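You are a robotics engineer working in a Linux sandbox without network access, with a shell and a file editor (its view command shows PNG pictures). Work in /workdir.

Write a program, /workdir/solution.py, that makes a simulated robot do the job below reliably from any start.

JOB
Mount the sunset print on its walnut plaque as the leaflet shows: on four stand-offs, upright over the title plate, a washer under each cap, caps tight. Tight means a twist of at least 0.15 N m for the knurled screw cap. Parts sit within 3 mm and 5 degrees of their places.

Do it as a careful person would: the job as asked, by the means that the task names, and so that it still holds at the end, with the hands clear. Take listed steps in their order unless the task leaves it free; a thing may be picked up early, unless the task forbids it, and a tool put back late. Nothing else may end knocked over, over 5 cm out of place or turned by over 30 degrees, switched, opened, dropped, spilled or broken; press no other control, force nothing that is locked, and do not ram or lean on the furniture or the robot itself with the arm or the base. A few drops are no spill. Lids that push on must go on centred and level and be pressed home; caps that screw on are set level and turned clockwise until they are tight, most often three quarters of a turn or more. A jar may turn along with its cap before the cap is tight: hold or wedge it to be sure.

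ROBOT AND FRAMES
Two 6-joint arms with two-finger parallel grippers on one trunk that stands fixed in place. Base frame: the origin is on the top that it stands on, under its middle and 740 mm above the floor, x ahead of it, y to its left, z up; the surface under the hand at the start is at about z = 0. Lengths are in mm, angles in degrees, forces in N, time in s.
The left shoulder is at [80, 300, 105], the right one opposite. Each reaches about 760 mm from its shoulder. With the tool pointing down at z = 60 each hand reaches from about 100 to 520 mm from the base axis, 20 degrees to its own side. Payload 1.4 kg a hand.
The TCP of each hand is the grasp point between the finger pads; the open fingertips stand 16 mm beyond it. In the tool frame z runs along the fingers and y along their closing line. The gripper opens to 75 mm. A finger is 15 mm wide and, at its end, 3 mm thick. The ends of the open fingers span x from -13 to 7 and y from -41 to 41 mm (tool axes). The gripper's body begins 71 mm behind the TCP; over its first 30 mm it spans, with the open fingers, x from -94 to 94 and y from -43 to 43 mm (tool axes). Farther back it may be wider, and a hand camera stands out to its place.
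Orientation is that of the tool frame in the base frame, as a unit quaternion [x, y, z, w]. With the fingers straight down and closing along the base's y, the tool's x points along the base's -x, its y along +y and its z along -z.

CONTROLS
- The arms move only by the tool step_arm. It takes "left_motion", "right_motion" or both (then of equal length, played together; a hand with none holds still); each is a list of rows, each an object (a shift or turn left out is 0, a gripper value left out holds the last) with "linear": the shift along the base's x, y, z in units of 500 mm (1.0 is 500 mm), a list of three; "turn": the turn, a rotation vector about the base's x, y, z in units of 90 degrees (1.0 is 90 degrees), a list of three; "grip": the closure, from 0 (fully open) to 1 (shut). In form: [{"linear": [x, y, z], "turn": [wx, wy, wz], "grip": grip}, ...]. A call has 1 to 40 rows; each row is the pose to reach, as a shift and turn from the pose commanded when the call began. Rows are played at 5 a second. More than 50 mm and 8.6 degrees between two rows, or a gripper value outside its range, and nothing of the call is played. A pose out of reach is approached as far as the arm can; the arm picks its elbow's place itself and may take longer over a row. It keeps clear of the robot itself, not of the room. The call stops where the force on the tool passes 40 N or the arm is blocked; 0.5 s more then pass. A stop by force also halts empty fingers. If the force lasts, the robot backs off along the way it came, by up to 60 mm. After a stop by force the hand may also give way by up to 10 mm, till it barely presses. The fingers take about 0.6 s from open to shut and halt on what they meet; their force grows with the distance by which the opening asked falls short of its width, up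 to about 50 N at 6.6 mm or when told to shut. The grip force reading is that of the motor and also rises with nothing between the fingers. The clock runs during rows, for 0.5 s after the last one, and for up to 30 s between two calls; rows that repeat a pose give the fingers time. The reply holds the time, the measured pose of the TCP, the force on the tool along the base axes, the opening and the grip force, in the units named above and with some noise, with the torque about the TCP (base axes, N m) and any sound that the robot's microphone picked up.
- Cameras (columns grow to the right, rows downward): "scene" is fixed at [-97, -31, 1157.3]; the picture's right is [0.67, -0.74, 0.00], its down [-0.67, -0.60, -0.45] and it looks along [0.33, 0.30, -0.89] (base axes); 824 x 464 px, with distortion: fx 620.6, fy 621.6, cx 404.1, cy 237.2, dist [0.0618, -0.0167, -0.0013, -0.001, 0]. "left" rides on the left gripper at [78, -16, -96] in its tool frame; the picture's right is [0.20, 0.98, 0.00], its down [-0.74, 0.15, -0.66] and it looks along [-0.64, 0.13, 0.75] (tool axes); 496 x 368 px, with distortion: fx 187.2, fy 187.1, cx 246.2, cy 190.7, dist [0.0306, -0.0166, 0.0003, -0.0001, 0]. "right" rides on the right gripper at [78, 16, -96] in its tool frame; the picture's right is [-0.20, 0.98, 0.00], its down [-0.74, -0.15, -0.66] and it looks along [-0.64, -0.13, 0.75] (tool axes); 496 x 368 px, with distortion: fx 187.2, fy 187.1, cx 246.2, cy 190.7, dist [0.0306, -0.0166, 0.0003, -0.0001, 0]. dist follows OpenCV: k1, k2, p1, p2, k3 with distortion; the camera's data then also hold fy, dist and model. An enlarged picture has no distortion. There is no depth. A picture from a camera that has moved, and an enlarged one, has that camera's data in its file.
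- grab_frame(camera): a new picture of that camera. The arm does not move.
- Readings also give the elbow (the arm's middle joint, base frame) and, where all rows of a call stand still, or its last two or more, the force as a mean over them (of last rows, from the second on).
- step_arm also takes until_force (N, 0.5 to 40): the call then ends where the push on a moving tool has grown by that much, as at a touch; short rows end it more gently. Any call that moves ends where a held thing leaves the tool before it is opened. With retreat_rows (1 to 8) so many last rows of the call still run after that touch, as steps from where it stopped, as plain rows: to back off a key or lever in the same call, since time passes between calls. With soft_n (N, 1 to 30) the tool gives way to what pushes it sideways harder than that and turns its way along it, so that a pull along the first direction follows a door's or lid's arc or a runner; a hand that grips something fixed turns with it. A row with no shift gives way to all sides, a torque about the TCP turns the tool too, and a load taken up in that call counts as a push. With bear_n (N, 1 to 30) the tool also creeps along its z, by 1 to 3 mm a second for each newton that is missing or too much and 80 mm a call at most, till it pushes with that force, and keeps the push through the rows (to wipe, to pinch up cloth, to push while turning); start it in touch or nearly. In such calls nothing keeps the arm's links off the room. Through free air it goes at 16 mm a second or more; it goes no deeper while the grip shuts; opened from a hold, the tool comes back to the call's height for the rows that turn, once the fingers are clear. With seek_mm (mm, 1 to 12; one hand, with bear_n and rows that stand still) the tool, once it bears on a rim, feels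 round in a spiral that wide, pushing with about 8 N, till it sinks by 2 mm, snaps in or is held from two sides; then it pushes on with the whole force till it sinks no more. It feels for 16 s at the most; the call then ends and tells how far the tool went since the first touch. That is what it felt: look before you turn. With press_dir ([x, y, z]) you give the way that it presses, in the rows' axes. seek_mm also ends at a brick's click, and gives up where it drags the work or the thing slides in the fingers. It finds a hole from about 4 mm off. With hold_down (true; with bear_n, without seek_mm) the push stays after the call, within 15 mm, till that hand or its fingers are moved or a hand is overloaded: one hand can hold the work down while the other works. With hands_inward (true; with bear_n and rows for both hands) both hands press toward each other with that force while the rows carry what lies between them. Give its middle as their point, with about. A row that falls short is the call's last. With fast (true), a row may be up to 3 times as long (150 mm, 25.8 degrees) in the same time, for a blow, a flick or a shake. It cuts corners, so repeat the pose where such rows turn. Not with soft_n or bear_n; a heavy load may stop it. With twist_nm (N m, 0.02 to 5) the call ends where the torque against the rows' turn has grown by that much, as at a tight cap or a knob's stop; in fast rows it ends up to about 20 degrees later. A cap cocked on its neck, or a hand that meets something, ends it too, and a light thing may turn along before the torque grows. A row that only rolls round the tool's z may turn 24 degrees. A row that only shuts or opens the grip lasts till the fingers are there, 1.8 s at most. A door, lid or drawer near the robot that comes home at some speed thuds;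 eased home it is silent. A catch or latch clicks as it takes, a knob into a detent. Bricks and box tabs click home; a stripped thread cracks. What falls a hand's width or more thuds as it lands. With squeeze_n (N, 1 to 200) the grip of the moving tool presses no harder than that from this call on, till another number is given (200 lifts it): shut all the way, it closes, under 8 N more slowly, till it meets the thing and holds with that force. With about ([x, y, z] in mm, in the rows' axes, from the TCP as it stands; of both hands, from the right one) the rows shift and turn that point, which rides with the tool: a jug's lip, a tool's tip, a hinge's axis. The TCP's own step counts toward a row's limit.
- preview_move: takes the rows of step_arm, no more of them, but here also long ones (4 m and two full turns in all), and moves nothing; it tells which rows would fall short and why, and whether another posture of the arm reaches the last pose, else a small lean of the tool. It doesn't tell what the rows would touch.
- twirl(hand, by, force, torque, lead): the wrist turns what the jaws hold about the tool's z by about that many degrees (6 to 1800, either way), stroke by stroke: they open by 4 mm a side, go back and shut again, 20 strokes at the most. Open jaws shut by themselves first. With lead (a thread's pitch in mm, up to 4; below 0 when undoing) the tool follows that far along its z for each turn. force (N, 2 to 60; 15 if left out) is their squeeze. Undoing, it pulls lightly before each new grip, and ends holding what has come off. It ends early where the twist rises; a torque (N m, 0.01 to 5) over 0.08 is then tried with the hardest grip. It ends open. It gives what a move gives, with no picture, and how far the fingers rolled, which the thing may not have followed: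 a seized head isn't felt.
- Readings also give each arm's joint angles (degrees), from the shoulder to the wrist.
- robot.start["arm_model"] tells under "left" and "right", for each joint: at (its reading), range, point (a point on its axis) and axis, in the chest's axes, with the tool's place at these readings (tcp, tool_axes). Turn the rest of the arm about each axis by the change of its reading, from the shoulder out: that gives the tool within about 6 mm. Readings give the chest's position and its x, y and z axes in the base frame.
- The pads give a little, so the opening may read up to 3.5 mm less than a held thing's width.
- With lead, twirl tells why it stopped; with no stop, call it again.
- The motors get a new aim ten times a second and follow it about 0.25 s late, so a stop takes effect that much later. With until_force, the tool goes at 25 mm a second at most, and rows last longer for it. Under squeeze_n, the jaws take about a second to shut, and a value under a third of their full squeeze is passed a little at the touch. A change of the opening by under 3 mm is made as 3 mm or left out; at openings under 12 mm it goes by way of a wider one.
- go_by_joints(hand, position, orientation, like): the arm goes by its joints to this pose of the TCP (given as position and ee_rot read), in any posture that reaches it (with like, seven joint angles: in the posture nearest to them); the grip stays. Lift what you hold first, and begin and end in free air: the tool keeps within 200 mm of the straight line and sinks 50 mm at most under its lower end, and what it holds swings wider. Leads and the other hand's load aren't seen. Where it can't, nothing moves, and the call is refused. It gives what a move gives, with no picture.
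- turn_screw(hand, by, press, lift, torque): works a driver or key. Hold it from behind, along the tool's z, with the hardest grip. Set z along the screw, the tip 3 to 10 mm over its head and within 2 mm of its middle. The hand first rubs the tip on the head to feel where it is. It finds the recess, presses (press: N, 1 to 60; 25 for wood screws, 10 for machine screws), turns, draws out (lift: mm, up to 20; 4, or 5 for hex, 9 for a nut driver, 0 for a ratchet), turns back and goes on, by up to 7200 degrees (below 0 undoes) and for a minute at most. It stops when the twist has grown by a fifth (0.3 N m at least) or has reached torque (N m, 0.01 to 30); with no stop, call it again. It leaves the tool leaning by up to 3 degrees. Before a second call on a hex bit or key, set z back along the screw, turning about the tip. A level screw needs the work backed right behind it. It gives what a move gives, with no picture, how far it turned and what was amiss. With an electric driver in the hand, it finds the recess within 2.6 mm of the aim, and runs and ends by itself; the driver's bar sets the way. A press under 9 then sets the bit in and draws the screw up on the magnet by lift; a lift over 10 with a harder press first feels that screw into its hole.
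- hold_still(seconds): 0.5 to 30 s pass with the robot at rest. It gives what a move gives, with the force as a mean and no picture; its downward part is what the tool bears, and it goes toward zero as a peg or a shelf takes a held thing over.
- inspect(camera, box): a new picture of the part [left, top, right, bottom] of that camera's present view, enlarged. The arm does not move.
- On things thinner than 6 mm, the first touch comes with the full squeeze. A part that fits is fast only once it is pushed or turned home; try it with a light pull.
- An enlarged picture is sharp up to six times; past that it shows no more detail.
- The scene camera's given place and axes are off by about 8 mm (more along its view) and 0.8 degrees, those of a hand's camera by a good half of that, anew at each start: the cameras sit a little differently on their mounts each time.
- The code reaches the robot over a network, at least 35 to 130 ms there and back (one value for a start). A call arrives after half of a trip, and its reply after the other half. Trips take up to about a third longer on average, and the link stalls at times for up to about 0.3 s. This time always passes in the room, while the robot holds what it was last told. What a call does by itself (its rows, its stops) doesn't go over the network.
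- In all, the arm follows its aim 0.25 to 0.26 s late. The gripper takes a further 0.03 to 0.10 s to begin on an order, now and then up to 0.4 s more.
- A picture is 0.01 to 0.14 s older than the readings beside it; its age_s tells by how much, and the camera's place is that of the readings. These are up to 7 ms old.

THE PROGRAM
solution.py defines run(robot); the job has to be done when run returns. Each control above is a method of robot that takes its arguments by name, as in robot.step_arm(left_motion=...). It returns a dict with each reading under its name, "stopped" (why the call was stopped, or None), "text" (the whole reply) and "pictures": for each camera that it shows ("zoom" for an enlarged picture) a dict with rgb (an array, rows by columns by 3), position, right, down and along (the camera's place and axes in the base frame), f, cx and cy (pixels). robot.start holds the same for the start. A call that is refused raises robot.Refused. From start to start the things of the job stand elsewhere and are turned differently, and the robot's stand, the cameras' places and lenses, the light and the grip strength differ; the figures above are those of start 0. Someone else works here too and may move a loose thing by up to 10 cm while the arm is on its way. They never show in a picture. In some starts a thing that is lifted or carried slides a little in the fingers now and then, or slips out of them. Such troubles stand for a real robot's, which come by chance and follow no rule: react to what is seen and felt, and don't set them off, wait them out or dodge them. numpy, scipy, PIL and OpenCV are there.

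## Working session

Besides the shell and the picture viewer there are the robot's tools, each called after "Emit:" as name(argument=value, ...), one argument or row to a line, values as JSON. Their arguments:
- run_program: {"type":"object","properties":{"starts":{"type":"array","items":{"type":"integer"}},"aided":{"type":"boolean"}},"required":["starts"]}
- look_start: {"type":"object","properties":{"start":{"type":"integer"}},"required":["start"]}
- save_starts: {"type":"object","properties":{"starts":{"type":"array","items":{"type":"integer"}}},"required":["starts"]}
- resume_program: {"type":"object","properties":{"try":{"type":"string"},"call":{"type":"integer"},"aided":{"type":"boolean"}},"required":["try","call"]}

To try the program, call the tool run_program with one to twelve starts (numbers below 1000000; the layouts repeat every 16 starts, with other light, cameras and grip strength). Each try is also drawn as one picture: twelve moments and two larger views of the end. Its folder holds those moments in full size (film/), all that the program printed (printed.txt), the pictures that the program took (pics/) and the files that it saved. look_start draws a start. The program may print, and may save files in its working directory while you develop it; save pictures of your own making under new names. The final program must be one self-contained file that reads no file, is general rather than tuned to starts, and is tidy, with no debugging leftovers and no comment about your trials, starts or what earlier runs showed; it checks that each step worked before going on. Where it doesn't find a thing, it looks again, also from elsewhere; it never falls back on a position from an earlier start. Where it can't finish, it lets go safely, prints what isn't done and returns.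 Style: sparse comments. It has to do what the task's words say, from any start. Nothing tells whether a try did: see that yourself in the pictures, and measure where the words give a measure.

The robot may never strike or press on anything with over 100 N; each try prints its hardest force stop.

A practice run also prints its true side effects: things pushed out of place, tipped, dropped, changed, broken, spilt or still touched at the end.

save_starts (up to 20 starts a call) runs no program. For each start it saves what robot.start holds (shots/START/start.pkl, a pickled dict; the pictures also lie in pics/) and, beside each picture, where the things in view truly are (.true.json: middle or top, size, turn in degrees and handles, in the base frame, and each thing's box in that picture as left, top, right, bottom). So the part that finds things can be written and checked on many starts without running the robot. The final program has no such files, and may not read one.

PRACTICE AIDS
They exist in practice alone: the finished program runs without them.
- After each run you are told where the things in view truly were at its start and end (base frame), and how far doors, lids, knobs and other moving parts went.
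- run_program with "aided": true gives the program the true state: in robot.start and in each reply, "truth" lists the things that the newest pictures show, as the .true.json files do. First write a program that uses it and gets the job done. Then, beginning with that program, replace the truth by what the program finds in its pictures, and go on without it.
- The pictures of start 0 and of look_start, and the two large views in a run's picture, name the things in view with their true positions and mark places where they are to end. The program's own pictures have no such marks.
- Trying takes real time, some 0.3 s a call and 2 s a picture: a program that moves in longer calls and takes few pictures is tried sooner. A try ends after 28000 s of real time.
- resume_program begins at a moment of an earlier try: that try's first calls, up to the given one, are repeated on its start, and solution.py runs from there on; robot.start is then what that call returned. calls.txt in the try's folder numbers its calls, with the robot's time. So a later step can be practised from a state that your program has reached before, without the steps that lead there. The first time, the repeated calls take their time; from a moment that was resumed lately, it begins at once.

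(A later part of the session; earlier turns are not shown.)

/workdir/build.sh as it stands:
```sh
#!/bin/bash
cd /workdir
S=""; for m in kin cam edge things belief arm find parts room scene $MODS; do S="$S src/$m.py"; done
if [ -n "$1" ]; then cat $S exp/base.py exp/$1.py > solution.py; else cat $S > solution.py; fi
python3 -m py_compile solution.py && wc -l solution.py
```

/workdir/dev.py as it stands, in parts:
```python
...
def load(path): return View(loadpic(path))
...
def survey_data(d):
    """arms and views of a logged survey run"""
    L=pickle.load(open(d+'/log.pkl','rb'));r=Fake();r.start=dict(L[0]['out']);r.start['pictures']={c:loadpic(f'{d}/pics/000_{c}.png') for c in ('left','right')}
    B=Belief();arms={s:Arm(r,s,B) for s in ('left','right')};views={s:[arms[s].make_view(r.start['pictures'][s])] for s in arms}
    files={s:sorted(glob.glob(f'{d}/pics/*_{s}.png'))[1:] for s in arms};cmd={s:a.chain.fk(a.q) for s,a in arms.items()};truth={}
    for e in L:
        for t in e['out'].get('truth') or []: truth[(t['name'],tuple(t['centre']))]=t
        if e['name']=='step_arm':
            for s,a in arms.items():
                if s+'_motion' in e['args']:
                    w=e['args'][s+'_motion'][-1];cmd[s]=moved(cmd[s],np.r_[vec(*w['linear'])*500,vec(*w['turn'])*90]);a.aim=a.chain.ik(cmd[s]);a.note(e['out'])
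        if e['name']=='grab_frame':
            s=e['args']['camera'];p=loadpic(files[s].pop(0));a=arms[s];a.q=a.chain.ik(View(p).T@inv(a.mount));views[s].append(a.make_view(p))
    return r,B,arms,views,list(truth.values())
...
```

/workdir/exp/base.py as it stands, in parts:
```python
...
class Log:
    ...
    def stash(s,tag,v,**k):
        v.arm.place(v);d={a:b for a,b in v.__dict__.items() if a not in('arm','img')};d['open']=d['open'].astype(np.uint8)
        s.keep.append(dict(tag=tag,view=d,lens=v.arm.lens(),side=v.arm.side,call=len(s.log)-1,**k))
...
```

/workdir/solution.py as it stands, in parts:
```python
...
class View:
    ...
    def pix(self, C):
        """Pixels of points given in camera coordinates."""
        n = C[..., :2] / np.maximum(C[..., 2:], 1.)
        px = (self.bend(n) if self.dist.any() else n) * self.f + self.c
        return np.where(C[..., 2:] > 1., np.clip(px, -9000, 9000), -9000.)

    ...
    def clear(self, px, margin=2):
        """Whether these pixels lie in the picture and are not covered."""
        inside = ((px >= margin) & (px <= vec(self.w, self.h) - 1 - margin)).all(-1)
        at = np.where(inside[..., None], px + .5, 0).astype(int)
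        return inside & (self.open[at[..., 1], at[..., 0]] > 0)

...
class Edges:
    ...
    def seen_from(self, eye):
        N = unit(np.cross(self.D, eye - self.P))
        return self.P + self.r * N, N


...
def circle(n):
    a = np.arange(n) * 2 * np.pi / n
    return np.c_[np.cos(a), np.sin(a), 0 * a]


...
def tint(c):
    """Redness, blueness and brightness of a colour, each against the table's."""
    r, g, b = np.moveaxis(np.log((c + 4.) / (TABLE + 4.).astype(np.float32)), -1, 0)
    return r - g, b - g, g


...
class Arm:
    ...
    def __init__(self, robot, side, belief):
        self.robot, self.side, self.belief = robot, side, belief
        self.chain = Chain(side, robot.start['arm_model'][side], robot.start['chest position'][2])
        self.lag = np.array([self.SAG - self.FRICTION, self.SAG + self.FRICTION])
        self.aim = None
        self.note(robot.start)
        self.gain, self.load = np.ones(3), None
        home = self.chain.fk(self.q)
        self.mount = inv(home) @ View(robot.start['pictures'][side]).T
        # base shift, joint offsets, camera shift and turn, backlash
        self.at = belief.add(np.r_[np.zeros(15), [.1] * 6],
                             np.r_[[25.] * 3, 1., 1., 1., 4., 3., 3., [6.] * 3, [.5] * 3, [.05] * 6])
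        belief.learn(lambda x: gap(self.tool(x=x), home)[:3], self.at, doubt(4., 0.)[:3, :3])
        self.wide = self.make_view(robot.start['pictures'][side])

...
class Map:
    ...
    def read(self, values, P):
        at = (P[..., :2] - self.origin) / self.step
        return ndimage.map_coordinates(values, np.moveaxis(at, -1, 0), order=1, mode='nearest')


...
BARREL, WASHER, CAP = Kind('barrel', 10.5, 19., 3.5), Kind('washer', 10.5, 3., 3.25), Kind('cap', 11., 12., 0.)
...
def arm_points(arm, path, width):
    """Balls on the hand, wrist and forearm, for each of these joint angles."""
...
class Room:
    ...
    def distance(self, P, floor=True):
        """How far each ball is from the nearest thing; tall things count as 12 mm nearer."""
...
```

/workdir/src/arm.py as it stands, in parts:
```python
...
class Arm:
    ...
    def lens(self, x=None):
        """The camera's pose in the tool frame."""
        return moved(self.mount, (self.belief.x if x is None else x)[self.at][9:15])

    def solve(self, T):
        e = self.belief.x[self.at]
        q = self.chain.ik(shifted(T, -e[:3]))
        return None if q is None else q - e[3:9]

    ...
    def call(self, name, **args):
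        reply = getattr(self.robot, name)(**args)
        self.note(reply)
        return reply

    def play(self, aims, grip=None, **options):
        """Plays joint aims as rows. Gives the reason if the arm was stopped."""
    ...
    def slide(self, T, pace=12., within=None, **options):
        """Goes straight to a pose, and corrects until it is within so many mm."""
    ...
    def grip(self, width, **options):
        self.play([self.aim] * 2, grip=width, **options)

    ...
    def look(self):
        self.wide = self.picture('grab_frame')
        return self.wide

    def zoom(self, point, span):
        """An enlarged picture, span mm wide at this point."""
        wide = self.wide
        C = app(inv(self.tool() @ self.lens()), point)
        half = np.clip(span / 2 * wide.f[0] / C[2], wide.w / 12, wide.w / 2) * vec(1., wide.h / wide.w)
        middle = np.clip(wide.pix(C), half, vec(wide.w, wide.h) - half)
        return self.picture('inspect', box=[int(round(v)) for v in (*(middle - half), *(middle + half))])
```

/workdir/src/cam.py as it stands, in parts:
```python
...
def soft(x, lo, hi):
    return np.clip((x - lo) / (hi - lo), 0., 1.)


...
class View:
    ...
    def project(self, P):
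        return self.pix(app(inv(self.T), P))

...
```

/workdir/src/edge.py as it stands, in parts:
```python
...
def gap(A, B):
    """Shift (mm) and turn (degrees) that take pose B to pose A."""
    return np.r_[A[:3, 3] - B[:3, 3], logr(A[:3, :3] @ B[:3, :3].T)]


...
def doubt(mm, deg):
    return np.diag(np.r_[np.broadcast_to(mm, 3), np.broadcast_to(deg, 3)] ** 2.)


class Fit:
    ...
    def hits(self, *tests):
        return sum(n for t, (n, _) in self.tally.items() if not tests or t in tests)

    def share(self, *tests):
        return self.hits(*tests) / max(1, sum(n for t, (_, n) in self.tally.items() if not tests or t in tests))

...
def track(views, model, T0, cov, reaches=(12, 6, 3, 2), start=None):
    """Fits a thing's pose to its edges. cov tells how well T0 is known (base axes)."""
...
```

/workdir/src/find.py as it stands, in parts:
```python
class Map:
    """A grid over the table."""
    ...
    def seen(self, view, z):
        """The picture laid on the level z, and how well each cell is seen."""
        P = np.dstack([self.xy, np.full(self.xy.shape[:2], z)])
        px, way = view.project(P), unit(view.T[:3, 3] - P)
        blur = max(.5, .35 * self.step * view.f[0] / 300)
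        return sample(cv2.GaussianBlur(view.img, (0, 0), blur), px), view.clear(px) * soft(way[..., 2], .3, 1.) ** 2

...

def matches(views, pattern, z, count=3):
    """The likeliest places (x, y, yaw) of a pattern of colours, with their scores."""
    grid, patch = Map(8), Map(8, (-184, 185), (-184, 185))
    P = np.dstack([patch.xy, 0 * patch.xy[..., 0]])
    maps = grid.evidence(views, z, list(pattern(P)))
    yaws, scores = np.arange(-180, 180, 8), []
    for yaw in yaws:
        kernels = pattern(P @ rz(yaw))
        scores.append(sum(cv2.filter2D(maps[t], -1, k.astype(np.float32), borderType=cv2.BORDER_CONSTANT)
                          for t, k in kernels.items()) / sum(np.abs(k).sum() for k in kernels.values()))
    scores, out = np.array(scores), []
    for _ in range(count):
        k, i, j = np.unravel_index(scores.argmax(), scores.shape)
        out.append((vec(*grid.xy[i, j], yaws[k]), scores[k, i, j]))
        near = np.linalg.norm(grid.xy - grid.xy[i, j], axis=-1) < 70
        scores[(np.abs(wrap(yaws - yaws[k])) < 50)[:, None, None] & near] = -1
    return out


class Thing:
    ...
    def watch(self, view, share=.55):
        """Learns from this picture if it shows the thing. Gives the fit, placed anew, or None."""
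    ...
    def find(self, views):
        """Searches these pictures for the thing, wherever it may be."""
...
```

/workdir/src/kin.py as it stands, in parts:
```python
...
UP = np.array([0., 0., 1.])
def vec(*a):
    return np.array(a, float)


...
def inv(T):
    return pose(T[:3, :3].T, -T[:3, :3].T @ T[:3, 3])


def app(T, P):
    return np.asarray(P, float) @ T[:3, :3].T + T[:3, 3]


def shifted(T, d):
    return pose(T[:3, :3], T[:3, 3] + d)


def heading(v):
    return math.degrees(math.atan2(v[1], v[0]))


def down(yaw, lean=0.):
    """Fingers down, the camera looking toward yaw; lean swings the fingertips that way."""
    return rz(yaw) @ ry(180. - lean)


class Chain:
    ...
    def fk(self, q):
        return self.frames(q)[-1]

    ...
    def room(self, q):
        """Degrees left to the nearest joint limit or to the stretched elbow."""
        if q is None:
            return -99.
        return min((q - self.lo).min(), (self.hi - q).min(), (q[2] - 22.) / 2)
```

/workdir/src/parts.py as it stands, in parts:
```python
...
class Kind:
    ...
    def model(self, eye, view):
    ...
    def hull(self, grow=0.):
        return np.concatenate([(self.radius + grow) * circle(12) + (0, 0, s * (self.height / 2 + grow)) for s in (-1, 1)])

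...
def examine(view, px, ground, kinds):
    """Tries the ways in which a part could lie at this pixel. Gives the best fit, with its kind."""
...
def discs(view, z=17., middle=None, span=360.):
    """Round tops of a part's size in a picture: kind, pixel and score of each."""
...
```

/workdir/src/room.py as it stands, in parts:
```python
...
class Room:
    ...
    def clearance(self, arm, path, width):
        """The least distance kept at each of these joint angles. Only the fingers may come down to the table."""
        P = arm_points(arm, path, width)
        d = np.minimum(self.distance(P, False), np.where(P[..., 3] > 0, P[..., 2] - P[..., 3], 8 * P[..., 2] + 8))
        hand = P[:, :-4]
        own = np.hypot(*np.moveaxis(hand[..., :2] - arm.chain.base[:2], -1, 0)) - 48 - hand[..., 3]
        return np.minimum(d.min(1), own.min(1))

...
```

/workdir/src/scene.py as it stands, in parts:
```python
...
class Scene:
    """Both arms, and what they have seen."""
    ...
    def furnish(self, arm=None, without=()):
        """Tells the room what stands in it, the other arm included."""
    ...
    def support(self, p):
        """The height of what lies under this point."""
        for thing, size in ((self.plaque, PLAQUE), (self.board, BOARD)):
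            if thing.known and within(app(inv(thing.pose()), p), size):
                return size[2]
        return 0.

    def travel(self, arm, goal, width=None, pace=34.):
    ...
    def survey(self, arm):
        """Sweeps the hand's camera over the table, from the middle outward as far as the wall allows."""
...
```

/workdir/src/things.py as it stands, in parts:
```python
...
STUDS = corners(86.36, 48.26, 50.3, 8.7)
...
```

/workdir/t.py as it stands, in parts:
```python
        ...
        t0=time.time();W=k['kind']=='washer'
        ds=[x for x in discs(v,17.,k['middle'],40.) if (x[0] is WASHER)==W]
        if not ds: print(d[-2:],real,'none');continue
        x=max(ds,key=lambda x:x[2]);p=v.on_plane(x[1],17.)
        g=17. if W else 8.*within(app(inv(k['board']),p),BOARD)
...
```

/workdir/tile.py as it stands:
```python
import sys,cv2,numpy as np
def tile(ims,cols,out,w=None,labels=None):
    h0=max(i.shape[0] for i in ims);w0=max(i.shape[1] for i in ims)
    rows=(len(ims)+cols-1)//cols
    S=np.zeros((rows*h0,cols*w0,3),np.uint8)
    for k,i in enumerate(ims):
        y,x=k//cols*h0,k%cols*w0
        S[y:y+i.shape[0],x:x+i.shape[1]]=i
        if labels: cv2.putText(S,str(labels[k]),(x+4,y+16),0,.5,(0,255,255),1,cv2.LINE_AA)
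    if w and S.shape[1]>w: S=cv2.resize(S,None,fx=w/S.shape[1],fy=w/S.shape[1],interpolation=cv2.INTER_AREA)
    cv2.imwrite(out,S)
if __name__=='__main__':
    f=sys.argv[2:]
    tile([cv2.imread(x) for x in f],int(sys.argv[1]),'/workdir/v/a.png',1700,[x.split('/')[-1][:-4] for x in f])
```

View /workdir/v/b.png

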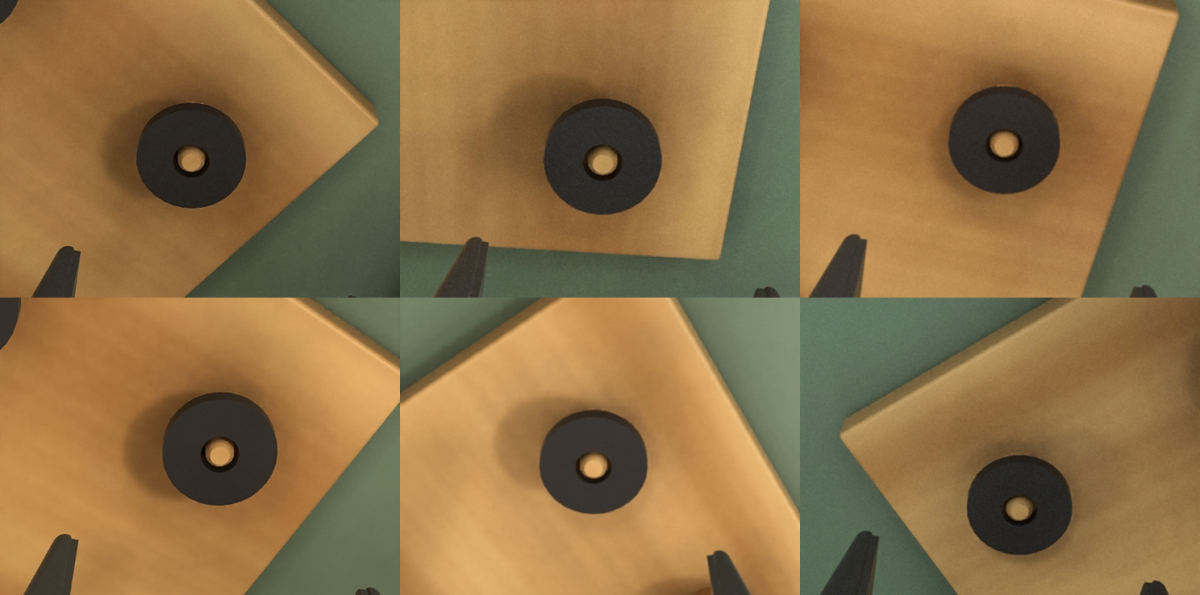

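```bash
cd /workdir; cat > src/hands.py <<'E'


PAD, TIPS, OPEN, LEAN = vec(-1., 0., 11.), vec((5., 0., 16.), (-5., 0., 16.), (-14.6, 0., 8.)), 40., 33.


class Hold:
    """A round part in the fingers: its middle in the tool frame, and the lean of the tool that sets it upright."""

    def __init__(self, kind, T):
        axis = T[:3, 2] * (-1 if kind is not CAP and T[2, 2] > 0 else 1)
        self.kind, self.middle, self.lean = kind, T[:3, 3], math.degrees(math.atan2(-axis[0], -axis[2]))

    def pose(self):
        return pose(down(0, self.lean).T, self.middle)

    def tool(self, middle, yaw, lean=None):
        R = down(yaw, self.lean if lean is None else lean)
        return pose(R, middle - R @ self.middle)


def grasps(part, ground):
    """Tool poses that would hold a part by its flanks."""
    upright = abs(part.axis[2]) > .985
    tilt = math.degrees(math.acos(np.clip(part.axis[2], -1, 1)))
    for k, yaw in enumerate(np.arange(0., 360., 15.) if upright else heading(part.axis) + vec(0., 180.)):
        match = [] if upright or tilt > LEAN + 4 else [tilt if k else -tilt]
        for lean in [0., 12., -12., 22., -22., LEAN, -LEAN] + match:
            R = down(yaw, lean)
            p = part.middle + part.axis * (part.axis[2] > .5) * (part.kind is not WASHER) - R @ PAD
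            low = (TIPS @ R.T + p)[:, 2].min()
            yield pose(R, p + UP * max(0., ground + 2.5 - low)), lean
E
cat > exp/e7.py <<'E'
def show(tag,o): print('>>',tag,'|',' / '.join(l for l in o['text'].split('\n') if not l.startswith(('right_','chest','left_elbow','left_joint')))[:900])
def true(r,name,p):
    c=[t for t in r.truth.values() if name in t['name']]
    return c[-1] if name=='x' else min(c,key=lambda t:np.linalg.norm(vec(*t['centre'])-p))
def resync(arm):
    T=arm.chain.fk(arm.aim);j=arm.robot.log[-1]['out'][arm.side+'_joint angles']
    return arm.call('go_by_joints',hand=arm.side,position=T[:3,3].tolist(),orientation=Rot.from_matrix(T[:3,:3]).as_quat().tolist(),like=list(j))
def main(r):
    S=Scene(r);arm=S.left
    S.survey(arm)
    parts=[p for p in S.parts if max(p.votes.values())>.45]
    print([(p.kind.name,p.middle.round()) for p in parts])
    rad=lambda p:abs(np.linalg.norm((p.middle-arm.chain.base)[:2])-280)
    for kind,k,low in ((BARREL,0,20),(WASHER,0,39),(CAP,0,42)):
        part=min([p for p in parts if p.kind is kind],key=rad)
        ground=S.support(part.middle)
        def plan():
            S.furnish(arm,[part]);best=[]
            S.room.posts=[p for p in S.room.posts if np.hypot(*(part.middle[:2]-p[:2]))>8]
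            for T,lean in grasps(part,ground):
                qs=[arm.solve(shifted(T,UP*h)) for h in (0,4,45)]
                if lean or min(map(arm.chain.room,qs))<3: continue
                c=S.room.clearance(arm,qs,OPEN);best.append((np.minimum(c,6).sum()-np.abs(qs[0]-arm.q).max()/50,c,T,qs))
            return max(best,key=lambda b:b[0])
        _,c,T,qs=plan();print(kind.name,'clear',c)
        S.travel(arm,qs[-1],OPEN)
        v=arm.zoom(part.middle,70)
        x=max([x for x in discs(v,part.middle[2]+kind.height/2,part.middle,40.) if (x[0] is WASHER)==(kind is WASHER)],key=lambda x:x[2])
        f=examine(v,x[1],17. if kind is WASHER else ground,[kind])[0];print('seen',f.worth,f.T[:3,3]-part.middle,f.T[:3,3])
        part.middle=f.T[:3,3]
        _,c,T,qs=plan()
        print(arm.slide(shifted(T,UP*22),within=2.5),gap(arm.tool(),shifted(T,UP*22)))
        print(arm.slide(T,within=1.5),gap(arm.tool(),T),arm.force)
        arm.play([arm.aim]*6,grip=0.,squeeze_n=20);show('grip',r.log[-1]['out'])
        hold=Hold(kind,inv(arm.tool())@pose(p=part.middle));print('hold',hold.middle,hold.lean)
        hold.middle[1]=0
        S.parts.remove(part)
        arm.slide(shifted(arm.tool(),UP*45),20)
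        top=app(S.plaque.pose(),STUDS[k]);S.furnish(arm);best=[]
        for yaw in range(0,360,15):
            qs=[arm.solve(hold.tool(top+UP*(h+kind.height/2),yaw)) for h in (low-50,15)]
            if min(map(arm.chain.room,qs))>5: best.append((math.cos(math.radians(yaw-heading(S.plaque.pose()[:3,3]-top)))-abs(qs[0][5])/60,yaw,qs))
        _,yaw,qs=max(best,key=lambda b:b[0])
        arm.load=app(hold.pose(),kind.hull())
        S.travel(arm,qs[1])
        v=arm.look();f=S.plaque.watch(v);print('plaque',f and (f.share(),f.hits(),app(f.T,STUDS[k])-top,app(S.plaque.pose(),STUDS[k])-top))
        top=app(f.T,STUDS[k]);r.stash('hover',v)
        arm.load=None;v=arm.zoom(app(arm.tool(),hold.middle),60);v.T=arm.lens()
        f=track([v],kind.model,hold.pose(),doubt((3.,1.,1.5),(.5,3.,.5)),(20,10,4,2.5));print('held',f.share(),f.T[:3,3],f.T[:3,2])
        cv2.imwrite(f'held_{kind.name}.png',v.rgb[:,:,::-1]);r.stash('held',v,H=hold.pose(),kind=kind.name)
        hold=Hold(kind,f.T)
        T=hold.tool(top+UP*(4+kind.height/2),yaw)
        arm.slide(T,within=1.2)
        where=lambda:app(arm.tool(),hold.middle)-top-UP*kind.height/2
        print('above',where(),arm.aim-arm.q)
        o=arm.call('step_arm',left_motion=[{}]*3,bear_n=5,seek_mm=4,press_dir=[0,0,-1]);show('seek',o);print('after',where(),arm.aim-arm.q)
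        arm.zoom(top,80)
        if kind is CAP:
            o=arm.call('twirl',hand='left',by=720,force=20,torque=.25,lead=1.);show('twirl',o);print(where())
            arm.zoom(top,80)
        else:
            arm.aim=arm.q;arm.grip(OPEN)
        arm.aim=arm.q
        arm.slide(shifted(arm.tool(),UP*60),20);print('lag',arm.aim-arm.q)
        o=resync(arm);show('resync',o);print('lag',arm.aim-arm.q)
        arm.zoom(top,80)
E
export MODS=hands; ./build.sh e7
```

```text
1324 solution.py
```

Emit:
run_program(
  starts=[0],
)

```text
start 0: the program crashed; ended at 22 s after 12 calls; force stops 0; side effects: none; picture: runs/013_start0/film.png
truly, at the start (base frame, mm): walnut plaque middle [299.0, 420.0, 25.0], turned -91.0 degrees; sunset metal print middle [376.0, 707.0, 41.0], turned -85.0 degrees; stand-off barrel middle [337.0, 209.0, 18.0], turned 7.0 degrees; nylon washer middle [266.0, 227.0, 19.0], turned -169.0 degrees; stand-off barrel middle [471.0, 286.0, 10.0], turned 172.0 degrees; nylon washer middle [277.0, 176.0, 19.0], turned -169.0 degrees; stand-off barrel middle [153.0, 254.0, 10.0], turned -2.0 degrees; nylon washer middle [287.0, 125.0, 19.0], turned -169.0 degrees; stand-off barrel middle [400.0, 12.0, 10.0], turned 48.0 degrees; nylon washer middle [297.0, 74.0, 19.0], turned -169.0 degrees; knurled screw cap middle [164.0, 497.0, 6.0], turned 69.0 degrees; knurled screw cap middle [444.0, 546.0, 6.0], turned -31.0 degrees; knurled screw cap middle [158.0, 77.0, 6.0], turned -35.0 degrees; knurled screw cap middle [490.0, 138.0, 6.0], turned 176.0 degrees; hardware board middle [338.0, 162.0, 10.0], turned -79.0 degrees; window frame middle [463.0, -160.0, 14.0], turned -92.0 degrees
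truly, at the end (base frame, mm): walnut plaque middle [299.0, 420.0, 25.0], turned -91.0 degrees; sunset metal print middle [376.0, 707.0, 41.0], turned -85.0 degrees; stand-off barrel middle [337.0, 209.0, 18.0], turned 7.0 degrees; nylon washer middle [266.0, 227.0, 19.0], turned -169.0 degrees; stand-off barrel middle [471.0, 286.0, 10.0], turned 172.0 degrees; nylon washer middle [277.0, 176.0, 19.0], turned -169.0 degrees; stand-off barrel middle [153.0, 254.0, 10.0], turned -2.0 degrees; nylon washer middle [287.0, 125.0, 19.0], turned -169.0 degrees; stand-off barrel middle [400.0, 12.0, 10.0], turned 48.0 degrees; nylon washer middle [297.0, 74.0, 19.0], turned -169.0 degrees; knurled screw cap middle [164.0, 497.0, 6.0], turned 69.0 degrees; knurled screw cap middle [444.0, 546.0, 6.0], turned -31.0 degrees; knurled screw cap middle [158.0, 77.0, 6.0], turned -35.0 degrees; knurled screw cap middle [490.0, 138.0, 6.0], turned 176.0 degrees; hardware board middle [338.0, 162.0, 10.0], turned -79.0 degrees; window frame middle [463.0, -160.0, 14.0], turned -92.0 degrees
[('barrel', array([152., 254.,  10.])), ('cap', array([157.,  77.,   6.])), ('barrel', array([337., 208.,  18.])), ('barrel', array([471., 286.,   9.])), ('washer', array([266., 228.,  18.])), ('washer', array([276., 176.,  18.])), ('cap', array([489., 139.,   6.])), ('washer', array([286., 124.,  18.])), ('barrel', array([399.,  12.,  10.])), ('washer', array([296.,  74.,  18.])), ('cap', array([162., 497.,   6.])), ('cap', array([443., 547.,   6.]))]
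barrel clear [-19.5 -18.5  17.5]
Traceback (most recent call last):
  File "solution.py", line 1257, in run
    try: main(r)
         ~~~~^^^
  File "solution.py", line 1286, in main
    x=max([x for x in discs(v,part.middle[2]+kind.height/2,part.middle,40.) if (x[0] is WASHER)==(kind is WASHER)],key=lambda x:x[2])
ValueError: max() iterable argument is empty
```

```bash
cd /workdir; ls runs/013_start0/pics; cat runs/013_start0/calls.txt | cut -c1-150; python3 tile.py 3 $(ls runs/013_start0/pics/*.png | tail -6)
```

```text
000_left.json
000_left.png
000_right.json
000_right.png
000_scene.json
000_scene.png
002_left.json
002_left.png
005_left.json
005_left.png
007_left.json
007_left.png
010_left.json
010_left.png
012_left.json
012_left.png
015_zoom.json
015_zoom.png
1 4.2 s step_arm
2 4.3 s grab_frame
3 6.6 s step_arm
4 6.7 s grab_frame
5 9.1 s step_arm
6 9.1 s grab_frame
7 14.8 s step_arm
8 14.9 s grab_frame
9 17.2 s step_arm
10 17.2 s grab_frame
11 22.0 s step_arm
12 22.1 s inspect
```

View /workdir/v/a.png

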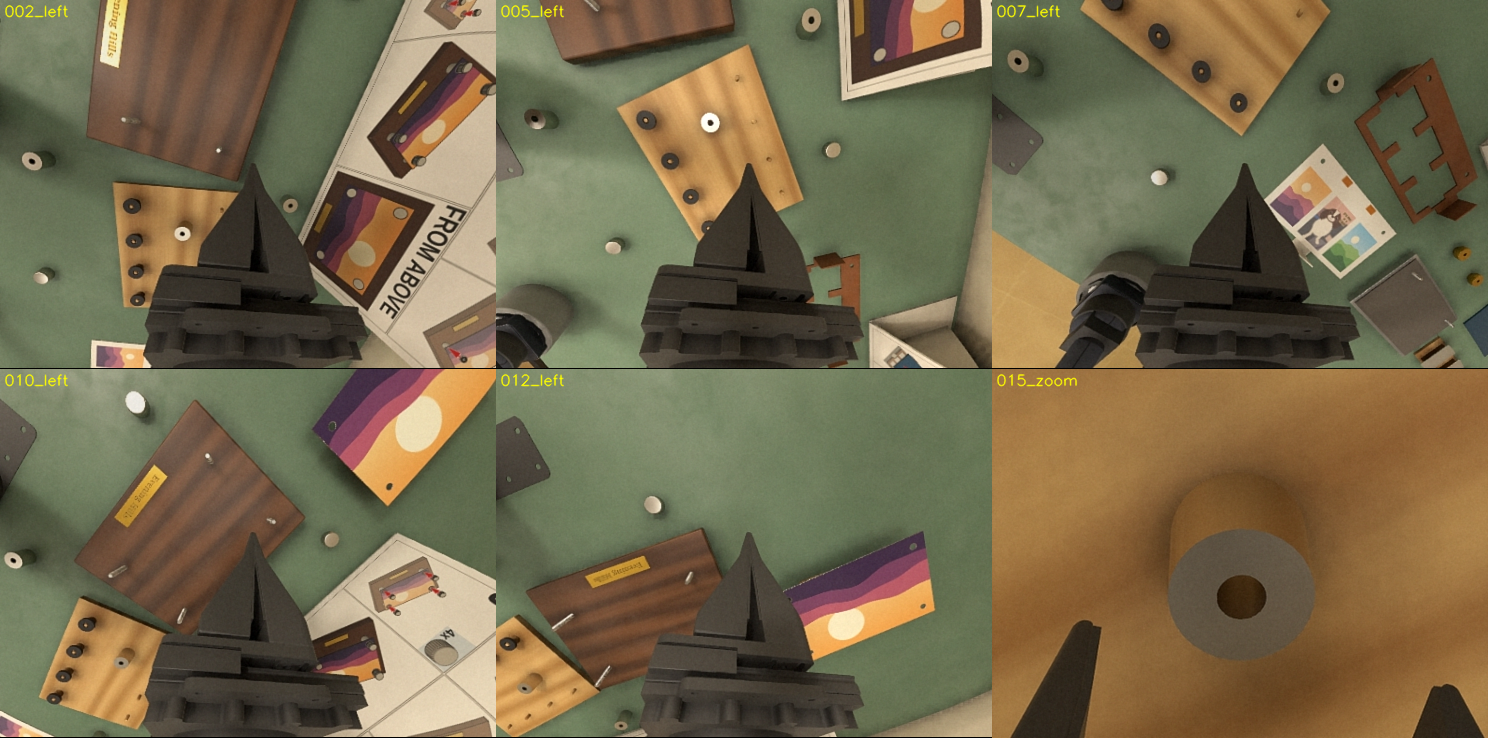

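```bash
cd /workdir; cat > replay.py <<'E'
"""python3 -i style: exec(open('replay.py').read()); G=replay(dir) -> globals of solution, G['FR'] = frames at the stop"""
import json,pickle,glob,os,sys,time,traceback,cv2,numpy as np
from tile import tile
np.set_printoptions(precision=2,suppress=True,linewidth=170)
def loadpic(path):
    d=json.load(open(path[:-4]+'.json'));d['rgb']=cv2.imread(path)[:,:,::-1].copy();return d
class End(BaseException): pass
class Replay:
    class Refused(Exception): pass
    def __init__(s,d,upto=None):
        s.L=pickle.load(open(d+'/log.pkl','rb'));s.i=0;s.upto=upto or len(s.L)-1
        s.start=dict(s.L[0]['out']);s.start['pictures']={c:loadpic(f'{d}/pics/000_{c}.png') for c in ('left','right','scene')}
        s.files=[f for f in sorted(glob.glob(d+'/pics/*.png'),key=lambda f:int(os.path.basename(f).split('_')[0])) if '/000_' not in f]
    def __getattr__(s,n):
        def f(**k):
            s.i+=1
            if s.i>s.upto: raise End('end of log')
            e=s.L[s.i]
            if e['name']!=n: raise End(f'call {s.i}: {n} instead of {e["name"]}')
            if e['out'] is None: raise s.Refused('refused')
            o=dict(e['out']);o['pictures']={}
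            if n in('grab_frame','inspect'): o['pictures']={'p':loadpic(s.files.pop(0))}
            return o
        return f
def replay(d,upto=None,src='/workdir/solution.py'):
    d=os.path.abspath(d);G={'__name__':'sol'};exec(compile(open(src).read(),src,'exec'),G);r=Replay(d,upto);FR={}
    os.makedirs('/tmp/rp',exist_ok=True);os.chdir('/tmp/rp')
    try: G['run'](r)
    except (End,Exception) as e:
        if isinstance(e,End): print('--',e)
        else: traceback.print_exc(limit=-3)
        tb=e.__traceback__
        while tb: FR[tb.tb_frame.f_code.co_name]=tb.tb_frame.f_locals;tb=tb.tb_next
    os.chdir('/workdir');G['FR']=FR
    return G
def draw(v,T,model,z=2,im=None,col=(255,255,0)):
    if im is None: im=cv2.resize((v.rgb[:,:,::-1]*(.6+.4*v.open[...,None])).astype(np.uint8),None,fx=z,fy=z,interpolation=cv2.INTER_CUBIC)
    M=np.linalg.inv(v.T)@T;eye=np.linalg.inv(M)[:3,3]
    for e in model(eye,v):
        if not len(e.P):continue
        P,_=e.seen_from(eye);px=v.pix(P@M[:3,:3].T+M[:3,3])
        for p in px[v.clear(px)]: cv2.circle(im,tuple(np.round(((p+.5)*z-.5)*16).astype(int).tolist()),14,col,-1,cv2.LINE_AA,4)
    return im
E
cat > t2.py <<'E'
exec(open('replay.py').read())
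G=replay('runs/013_start0');globals().update(G);globals().update(FR['main'])
P=arm_points(arm,qs,40.)[0];d=S.room.distance(P,False);i=d.argmin();print(P[i],d[i],S.room.front(P[i,1]),S.room.wall,S.room.posts)
print(v.gain,tint(v.img[200,210]),tint(v.img[100,100]))
E
python3 t2.py
```

```text
[('barrel', array([152., 254.,  10.])), ('cap', array([157.,  77.,   6.])), ('barrel', array([337., 208.,  18.])), ('barrel', array([471., 286.,   9.])), ('washer', array([266., 228.,  18.])), ('washer', array([276., 176.,  18.])), ('cap', array([489., 139.,   6.])), ('washer', array([286., 124.,  18.])), ('barrel', array([399.,  12.,  10.])), ('washer', array([296.,  74.,  18.])), ('cap', array([162., 497.,   6.])), ('cap', array([443., 547.,   6.]))]
barrel clear [-19.5 -18.5  17.5]
[338.78 184.42  21.5    0.  ] -19.499999999999968 512.0 968 [(np.float64(60.0), np.float64(-300.0), 50.0, 450.0), (np.float64(260.0448993973127), np.float64(507.3927455322851), 3.0, np.float64(50.3)), (np.float64(258.71455529404267), np.float64(334.67786897393273), 3.0, np.float64(50.3)), (np.float64(355.2316921942984), np.float64(333.9344413868113), 3.0, np.float64(50.3)), (np.float64(356.56203629756845), np.float64(506.6493179451636), 3.0, np.float64(50.3)), (np.float64(409.58299584625996), np.float64(96.02754414308214), 3.0, 21.0), (np.float64(295.75919677376424), np.float64(73.66367228009472), 3.0, 21.0), (np.float64(399.55781190767937), np.float64(147.05200579626987), 3.0, 21.0), (np.float64(285.73401283518365), np.float64(124.68813393328244), 3.0, 21.0), (np.float64(389.5326279690988), np.float64(198.07646744945762), 3.0, 21.0), (np.float64(275.7088288966031), np.float64(175.7125955864702), 3.0, 21.0), (np.float64(379.50744403051823), np.float64(249.10092910264535), 3.0, 21.0), (np.float64(265.6836449580225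), np.float64(226.73705723965793), 3.0, 21.0), (np.float64(152.2500829811902), np.float64(254.16089628527217), np.float64(11.0), np.float64(19.00000000000003)), (np.float64(156.89583710653935), np.float64(77.31176395523126), np.float64(11.0), np.float64(12.0)), (np.float64(337.0862810915804), np.float64(208.49068851338492), np.float64(11.0), np.float64(27.0)), (np.float64(471.3040673215432), np.float64(285.9799751583755), np.float64(11.0), np.float64(18.99999999999997)), (np.float64(624.5230914061472), np.float64(438.5226488392258), np.float64(11.0), np.float64(11.999999999999972)), (np.float64(645.9549680793593), np.float64(320.64732714031146), np.float64(11.0), np.float64(12.0)), (np.float64(265.5825434294771), np.float64(228.05195546883553), np.float64(11.0), np.float64(20.0)), (np.float64(275.95388282344265), np.float64(176.19525849945813), np.float64(11.0), np.float64(20.0)), (np.float64(489.3225249604561), np.float64(138.72485157200651), np.float64(11.0), np.float64(11.999999999999972)), (np.float64(646.9777510279741), np.float64(250.4610848802867), np.float64(11.0), np.float64(12.0)), (np.float64(286.0467037421292), np.float64(124.48935420290482), np.float64(11.0), np.float64(20.0)), (np.float64(399.24243538150733), np.float64(11.632261873510352), np.float64(11.0), np.float64(19.0)), (np.float64(296.41971400086476), np.float64(74.10616151711092), np.float64(11.0), np.float64(20.0)), (np.float64(162.3647574435471), np.float64(497.06172035638275), np.float64(11.0), np.float64(12.0)), (np.float64(442.92945355024466), np.float64(547.0192036123948), np.float64(11.0), np.float64(12.0)), (np.float64(322.9103709935634), np.float64(-278.5991180346663), np.float64(22.0), 450.0), (np.float64(333.42058551564867), np.float64(-279.03066258821366), np.float64(22.0), 450.0), (np.float64(380.99061063912427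), np.float64(-287.5173244962004), np.float64(20.0), 450.0), (np.float64(444.9018126777267), np.float64(-296.09511977009277), np.float64(40.0), 450.0), (np.float64(445.7426886259095), np.float64(-296.6587221676348), np.float64(38.0), 450.0), (np.float64(447.2577525422731), np.float64(-296.64979157660747), np.float64(40.0), 450.0), (np.float64(384.37309588517263), np.float64(-297.19384510434764), np.float64(40.0), 450.0), (np.float64(321.48843922807214), np.float64(-297.7378986320879), np.float64(40.0), 450.0), (np.float64(258.6037825709716), np.float64(-298.28195215982805), np.float64(40.0), 450.0)]
[1.04 1.04 1.09] (np.float32(0.20752625), np.float32(0.041059643), np.float32(-0.35151166)) (np.float32(0.3713999), np.float32(-0.25691277), np.float32(0.06961149))Traceback (most recent call last):
  File "<string>", line 28, in replay
  File "/workdir/solution.py", line 1257, in run
    try: main(r)
         ~~~~^^^
  File "/workdir/solution.py", line 1286, in main
    x=max([x for x in discs(v,part.middle[2]+kind.height/2,part.middle,40.) if (x[0] is WASHER)==(kind is WASHER)],key=lambda x:x[2])
ValueError: max() iterable argument is empty
```

```bash
cd /workdir; cat > t2.py <<'E'
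exec(open('replay.py').read())
import io,contextlib
with contextlib.redirect_stdout(io.StringIO()),contextlib.redirect_stderr(io.StringIO()): G=replay('runs/013_start0')
globals().update(G);globals().update(FR['main'])
print(S.belief.x[S.print.at],S.belief.x[arm.at])
V=S.views[arm][1:]
print(matches(V[:3],print_pattern,41.));print(matches(V,print_pattern,41.))
E
python3 t2.py
```

```text
[315.09 157.77 -78.86] [-1.5   2.28 -0.79  0.34 -0.27  0.08 -0.56 -1.04 -1.68 -2.38 -2.75 -2.51 -0.14 -0.09 -0.02  0.17  0.07  0.06  0.1  -0.01  0.09]
[(array([344., 168., -76.]), np.float64(0.27589539015892867)), (array([368., 160.,  92.]), np.float64(0.27548892988145146)), (array([352., 128.,  36.]), np.float64(0.22745675275814795))]
[(array([376., 712., -92.]), np.float64(0.8720111913381968)), (array([376., 784., -84.]), np.float64(0.462355214386738)), (array([384., 640., -84.]), np.float64(0.45050098223219787))]
```

```bash
cd /workdir; python3 - <<'E'
s=open('src/find.py').read()
old=s[s.index("        scores.append(sum(cv2.filter2D"):s.index("    scores, out = np.array(scores), []")]
new='''        scores.append(sum(1.6 * overlay(maps[t], k) - .6 * overlay(np.abs(maps[t]), np.abs(k)) for t, k in kernels.items())
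                      / sum(np.abs(k).sum() for k in kernels.values()))
'''
s=s.replace(old,new)
s=s.replace('''def matches(''','''def overlay(values, kernel):
    return cv2.filter2D(values, -1, kernel.astype(np.float32), borderType=cv2.BORDER_CONSTANT)


def matches(''')
open('src/find.py','w').write(s)
s=open('src/parts.py').read()
s+='''

def rounds(view, top, span):
    """Pixels where a close picture shows a round outline of a part's size, the clearest first."""
    grid = Map(1, (top[0] - span, top[0] + span), (top[1] - span, top[1] + span))
    c, weight = grid.seen(view, top[2])
    c, score = np.log(c + 10.), 0.
    for d in circle(24):
        (a, seen), (b, _) = ((np.roll(c, shift, (0, 1)), np.roll(weight, shift, (0, 1)))
                             for shift in (np.round(-r * d[:2]).astype(int) for r in (8.3, 12.2)))
        score = score + soft(np.linalg.norm(a - b, axis=-1), .05, .22) * (seen > 0) / 24
    score = cv2.GaussianBlur(score * (weight > 0), (0, 0), .8)[12:-12, 12:-12]
    peaks = np.argwhere((score > .45) & (score == ndimage.maximum_filter(score, 11)))
    return [view.project(vec(*grid.xy[i + 12, j + 12], top[2])) for i, j in sorted(peaks, key=lambda at: -score[tuple(at)])]
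'''
open('src/parts.py','w').write(s)
s=open('t.py').read()
s=s.replace("ds=[x for x in discs(v,17.,k['middle'],40.) if (x[0] is WASHER)==W]","ds=[(0,p,0) for p in rounds(v,k['middle']+UP*{'washer':1.5,'cap':6,'barrel':9.5}[k['kind']],40)]").replace("x=max(ds,key=lambda x:x[2])","x=ds[0]")
open('t.py','w').write(s)
s=open('exp/e7.py').read()
a=s.index("        x=max([x for x in discs");b=s.index("        f=examine")
s=s[:a]+"        x=(0,rounds(v,part.middle+UP*kind.height/2,40)[0])\n"+s[b:]
open('exp/e7.py','w').write(s)
E
python3 t.py; MODS=hands ./build.sh e7
```

```text
barrel 38 [0.64 0.86 0.9 ] [0.09 0.93 0.59 0.15] [1.68 2.41 1.31 0.26]
cap 37 [0.76 0.86 0.89] [ 0.34  0.99 -0.17  0.2 ] [3.27 2.42 1.75 0.29]
washer 10 [0.85 0.88 0.91] [0.47 0.4  0.68 0.04] [3.15 1.59 1.66 0.04]
19
1342 solution.py
```

Emit:
run_program(
  starts=[0],
)

```text
start 0: the program ran to its end; ended at 172 s after 74 calls; force stops 0; side effects: none; picture: runs/014_start0/film.png
truly, at the start (base frame, mm): walnut plaque middle [299.0, 420.0, 25.0], turned -91.0 degrees; sunset metal print middle [376.0, 707.0, 41.0], turned -85.0 degrees; stand-off barrel middle [337.0, 209.0, 18.0], turned 7.0 degrees; nylon washer middle [266.0, 227.0, 19.0], turned -169.0 degrees; stand-off barrel middle [471.0, 286.0, 10.0], turned 172.0 degrees; nylon washer middle [277.0, 176.0, 19.0], turned -169.0 degrees; stand-off barrel middle [153.0, 254.0, 10.0], turned -2.0 degrees; nylon washer middle [287.0, 125.0, 19.0], turned -169.0 degrees; stand-off barrel middle [400.0, 12.0, 10.0], turned 48.0 degrees; nylon washer middle [297.0, 74.0, 19.0], turned -169.0 degrees; knurled screw cap middle [164.0, 497.0, 6.0], turned 69.0 degrees; knurled screw cap middle [444.0,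 546.0, 6.0], turned -31.0 degrees; knurled screw cap middle [158.0, 77.0, 6.0], turned -35.0 degrees; knurled screw cap middle [490.0, 138.0, 6.0], turned 176.0 degrees; hardware board middle [338.0, 162.0, 10.0], turned -79.0 degrees; window frame middle [463.0, -160.0, 14.0], turned -92.0 degrees
truly, at the end (base frame, mm): walnut plaque middle [300.0, 420.0, 25.0], turned -91.0 degrees; sunset metal print middle [376.0, 707.0, 41.0], turned -85.0 degrees; stand-off barrel middle [284.0, 505.0, 30.0], turned 71.0 degrees; nylon washer middle [266.0, 227.0, 19.0], turned -169.0 degrees; stand-off barrel middle [471.0, 286.0, 10.0], turned 172.0 degrees; nylon washer middle [277.0, 176.0, 19.0], turned -169.0 degrees; stand-off barrel middle [153.0, 254.0, 10.0], turned -2.0 degrees; nylon washer middle [261.0, 507.0, 22.0], turned -167.0 degrees; stand-off barrel middle [400.0, 12.0, 10.0], turned 48.0 degrees; nylon washer middle [297.0, 74.0, 19.0], turned -169.0 degrees; knurled screw cap middle [164.0, 497.0, 6.0], turned 69.0 degrees; knurled screw cap middle [444.0, 546.0, 6.0], turned -31.0 degrees; knurled screw cap middle [272.0, 554.0, 11.0], turned -50.0 degrees; knurled screw cap middle [490.0, 138.0, 6.0], turned 176.0 degrees; window frame middle [463.0, -160.0, 14.0], turned -92.0 degrees; register board middle [298.0, -430.0, 15.0], turned -90.0 degrees
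 [70.0, -170.0] / the left tool went since the first touch: [-0.3, 0.7, -2.7]
after [ -0.43   2.07 -27.33] [-1.23 -1.59 -5.65  8.04  0.35 -1.22]
lag [ 0.1  -2.13 -3.12  3.4   0.09  0.04]
>> resync | clock: 110.3 / left_position: [259.9, 501.9, 97.3] / left_ee_rot: [0.007, 1.0, 0.0, 0.005] / left_wrist_force: [-0.2, 0.5, -2.2] / left_ft_torque: [0.02, -0.09, 0.01] / left_width: 39.6 / left_grip_force: 0.1
lag [ 0.09 -1.01 -1.23  1.27  0.08  0.14]
cap clear [16.78 16.78 16.78]
seen 0.925 [1.54 0.73 0.53] [156.93  79.61   6.53]
None [ 0.24  1.15 -0.6   0.36 -0.14 -0.12]
None [-1.15  0.42 -0.03  0.15  0.3  -0.03] [ 1.6 -3.   0.3]
>> grip | clock: 122.8 / left_position: [160.0, 78.6, 19.7] / left_ee_rot: [0.009, 1.0, 0.01, 0.006] / left_wrist_force: [0.6, -2.5, -0.1] / left_mean force: [1.29, -2.07, 0.03] / left_ft_torque: [0.02, 0.01, -0.07] / left_width: 21.0 / left_grip_force: 17.9 / left joints allow a turn about the tool's z of: [190.0, -60.0]
hold [-1.7   0.27 12.74] -0.10447423735145611
plaque (np.float64(0.8312236286919831), np.int64(197), array([0.59, 0.08, 0.27]), array([0.18, 0.11, 0.  ]))
held 0.8372093023255814 [-0.49  1.79 11.82] [-0.06  0.   -1.  ]
above [ 0.18 -0.6   3.74] [ 0.26 -0.91 -1.15 -0.43 -0.51 -0.93]
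>> seek | clock: 149.2 / left_position: [266.0, 510.6, 67.5] / left_ee_rot: [0.0, 0.998, 0.025, 0.064] / left_wrist_force: [2.2, 2.2, 6.9] / left_mean force: [1.39, 0.03, 6.11] / left_ft_torque: [-0.13, -0.01, -0.07] / left_width: 20.7 / left_grip_force: 16.7 / left joints allow a turn about the tool's z of: [70.0, -170.0] / the left tool went since the first touch: [0.5, 0.4, -1.8]
after [ 7.61  7.01 -1.71] [-0.4   1.74 -5.3   6.37  0.8  -0.33]
  ! 70 twirl the grip shut on nothing []
>> twirl | clock: 169.9 / left_position: [260.8, 503.0, 64.8] / left_ee_rot: [0.91, -0.414, 0.024, -0.02] / left_wrist_force: [-0.2, 0.2, 1.7] / left_mean force: [0.37, 0.4, 2.09] / left_ft_torque: [-0.01, 0.04, -0.01] / left_width: 5.1 / left_grip_force: 20.8 / fingers rolled: 50.0 / strokes: 1 / stopped: the grip shut on nothing
[ 0.44 -1.28 -3.38]
  ! 72 step_arm stopped in row 3 (left hand): the held thing left the tool; the commanded pose is now the measured one []
lag [0. 0. 0. 0. 0. 0.]
>> resync | clock: 172.0 / left_position: [261.8, 503.3, 110.3] / left_ee_rot: [0.91, -0.414, 0.026, -0.021] / left_wrist_force: [0.3, -0.4, -0.2] / left_ft_torque: [0.03, -0.02, 0.01] / left_width: 0.0 / left_grip_force: 38.3
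lag [ 0.05 -0.06  0.   -0.04  0.08 -0.11]
```

```bash
cd /workdir; cut -c1-520 runs/014_start0/printed.txt | head -34; python3 tile.py 4 $(ls runs/014_start0/pics/*_zoom.png)
```

```text
[('barrel', array([151., 256.,  10.])), ('cap', array([155.,  79.,   6.])), ('barrel', array([336., 210.,  18.])), ('barrel', array([470., 286.,  10.])), ('washer', array([266., 228.,  18.])), ('washer', array([275., 178.,  18.])), ('cap', array([488., 139.,   6.])), ('washer', array([285., 126.,  18.])), ('barrel', array([396.,  12.,  10.])), ('washer', array([295.,  74.,  18.])), ('cap', array([164., 499.,   6.])), ('cap', array([444., 546.,   6.]))]
barrel clear [ 5.5   9.5  49.76]
seen 0.9363636363636364 [ 1.35 -1.73  0.45] [337.15 208.04  17.95]
None [-1.25  0.79 -0.91  0.34  0.52 -0.  ]
None [-0.23 -0.31 -0.9   0.02 -0.04 -0.03] [ 1.1  0.5 -1.8]
>> grip | clock: 32.7 / left_position: [338.7, 208.7, 30.3] / left_ee_rot: [0.272, 0.962, 0.01, -0.003] / left_wrist_force: [0.3, -0.4, 0.0] / left_mean force: [-0.02, 0.09, -0.5] / left_ft_torque: [0.03, 0.03, -0.02] / left_width: 19.8 / left_grip_force: 16.9 / left joints allow a turn about the tool's z of: [110.0, -130.0]
hold [-0.71 -0.26 11.41] 0.11406070435229752
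plaque (np.float64(0.8155737704918032), np.int64(199), array([1.6 , 0.36, 0.31]), array([0.95, 0.31, 0.  ]))
held 0.9655172413793104 [-0.16  1.24 11.02] [ 0.    0.01 -1.  ]
above [-0.29 -1.06  3.54] [-0.11 -1.   -1.08 -0.47 -0.54 -0.68]
>> seek | clock: 61.8 / left_position: [271.8, 508.1, 69.7] / left_ee_rot: [0.008, 0.999, 0.031, 0.016] / left_wrist_force: [-1.2, -0.5, 3.9] / left_mean force: [0.99, 1.06, 5.89] / left_ft_torque: [-0.02, 0.04, -0.03] / left_width: 19.2 / left_grip_force: 16.7 / left joints allow a turn about the tool's z of: [80.0, -160.0] / the left tool went since the first touch: [4.5, -2.2, -3.6]
after [13.11  2.42 -2.75] [ 0.93  0.62 -4.18  5.61 -1.02  0.53]
lag [ 0.22 -1.42 -2.5   1.06  0.09  0.19]
>> resync | clock: 65.5 / left_position: [271.3, 506.5, 125.3] / left_ee_rot: [0.008, 1.0, 0.024, 0.009] / left_wrist_force: [-0.4, 0.2, -1.6] / left_ft_torque: [0.01, -0.03, 0.0] / left_width: 40.2 / left_grip_force: 0.0
lag [ 0.03 -1.39 -0.94  0.59 -0.02  0.08]
washer clear [ 5.5   9.5  42.56]
seen 0.8676470588235294 [0.54 0.94 0.83] [285.08 126.96  19.33]
None [-1.27  0.53 -2.08  0.52  0.58 -0.  ]
None [-0.04  0.84 -0.27  0.14  0.09 -0.01] [-1.   0.7 -2.7]
>> grip | clock: 78.3 / left_position: [288.4, 126.8, 31.4] / left_ee_rot: [0.009, 1.0, 0.011, 0.003] / left_wrist_force: [-0.2, 0.7, -0.9] / left_mean force: [-0.09, -0.28, -0.93] / left_ft_torque: [0.04, 0.04, -0.06] / left_width: 19.8 / left_grip_force: 16.3 / left joints allow a turn about the tool's z of: [160.0, -80.0]
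hold [ 0.46 -0.03 11.3 ] 0.32037435513818413
plaque (np.float64(0.8398268398268398), np.int64(194), array([0.14, 0.28, 0.25]), array([-0.03,  0.12,  0.  ]))
held 0.75 [ 0.58  1.3  10.62] [-0.01  0.   -1.  ]
above [-0.76 -0.65  3.95] [-0.46 -1.43  1.16 -1.01 -0.57 -0.73]
>> seek | clock: 106.6 / left_position: [260.1, 506.8, 37.2] / left_ee_rot: [0.008, 1.0, 0.006, 0.007] / left_wrist_force: [-0.8, -1.1, 6.1] / left_mean force: [0.18, -0.03, 5.9] / left_ft_torque: [-0.03, 0.03, -0.02] / left_width: 19.8 / left_grip_force: 16.4 / left joints allow a turn about the tool's z of: [70.0, -170.0] / the left tool went since the first touch: [-0.3, 0.7, -2.7]
after [ -0.43   2.07 -27.33] [-1.23 -1.59 -5.65  8.04  0.35 -1.22]
lag [ 0.1  -2.13 -3.12  3.4   0.09  0.04]
>> resync | clock: 110.3 / left_position: [259.9, 501.9, 97.3] / left_ee_rot: [0.007, 1.0, 0.0, 0.005] / left_wrist_force: [-0.2, 0.5, -2.2] / left_ft_torque: [0.02, -0.09, 0.01] / left_width: 39.6 / left_grip_force: 0.1
lag [ 0.09 -1.01 -1.23  1.27  0.08  0.14]
cap clear [16.78 16.78 16.78]
seen 0.925 [1.54 0.73 0.53] [156.93  79.61   6.53]
None [ 0.24  1.15 -0.6   0.36 -0.14 -0.12]
None [-1.15  0.42 -0.03  0.15  0.3  -0.03] [ 1.6 -3.   0.3]
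>> grip | clock: 122.8 / left_position: [160.0, 78.6, 19.7] / left_ee_rot: [0.009, 1.0, 0.01, 0.006] / left_wrist_force: [0.6, -2.5, -0.1] / left_mean force: [1.29, -2.07, 0.03] / left_ft_torque: [0.02, 0.01, -0.07] / left_width: 21.0 / left_grip_force: 17.9 / left joints allow a turn about the tool's z of: [190.0, -60.0]
```

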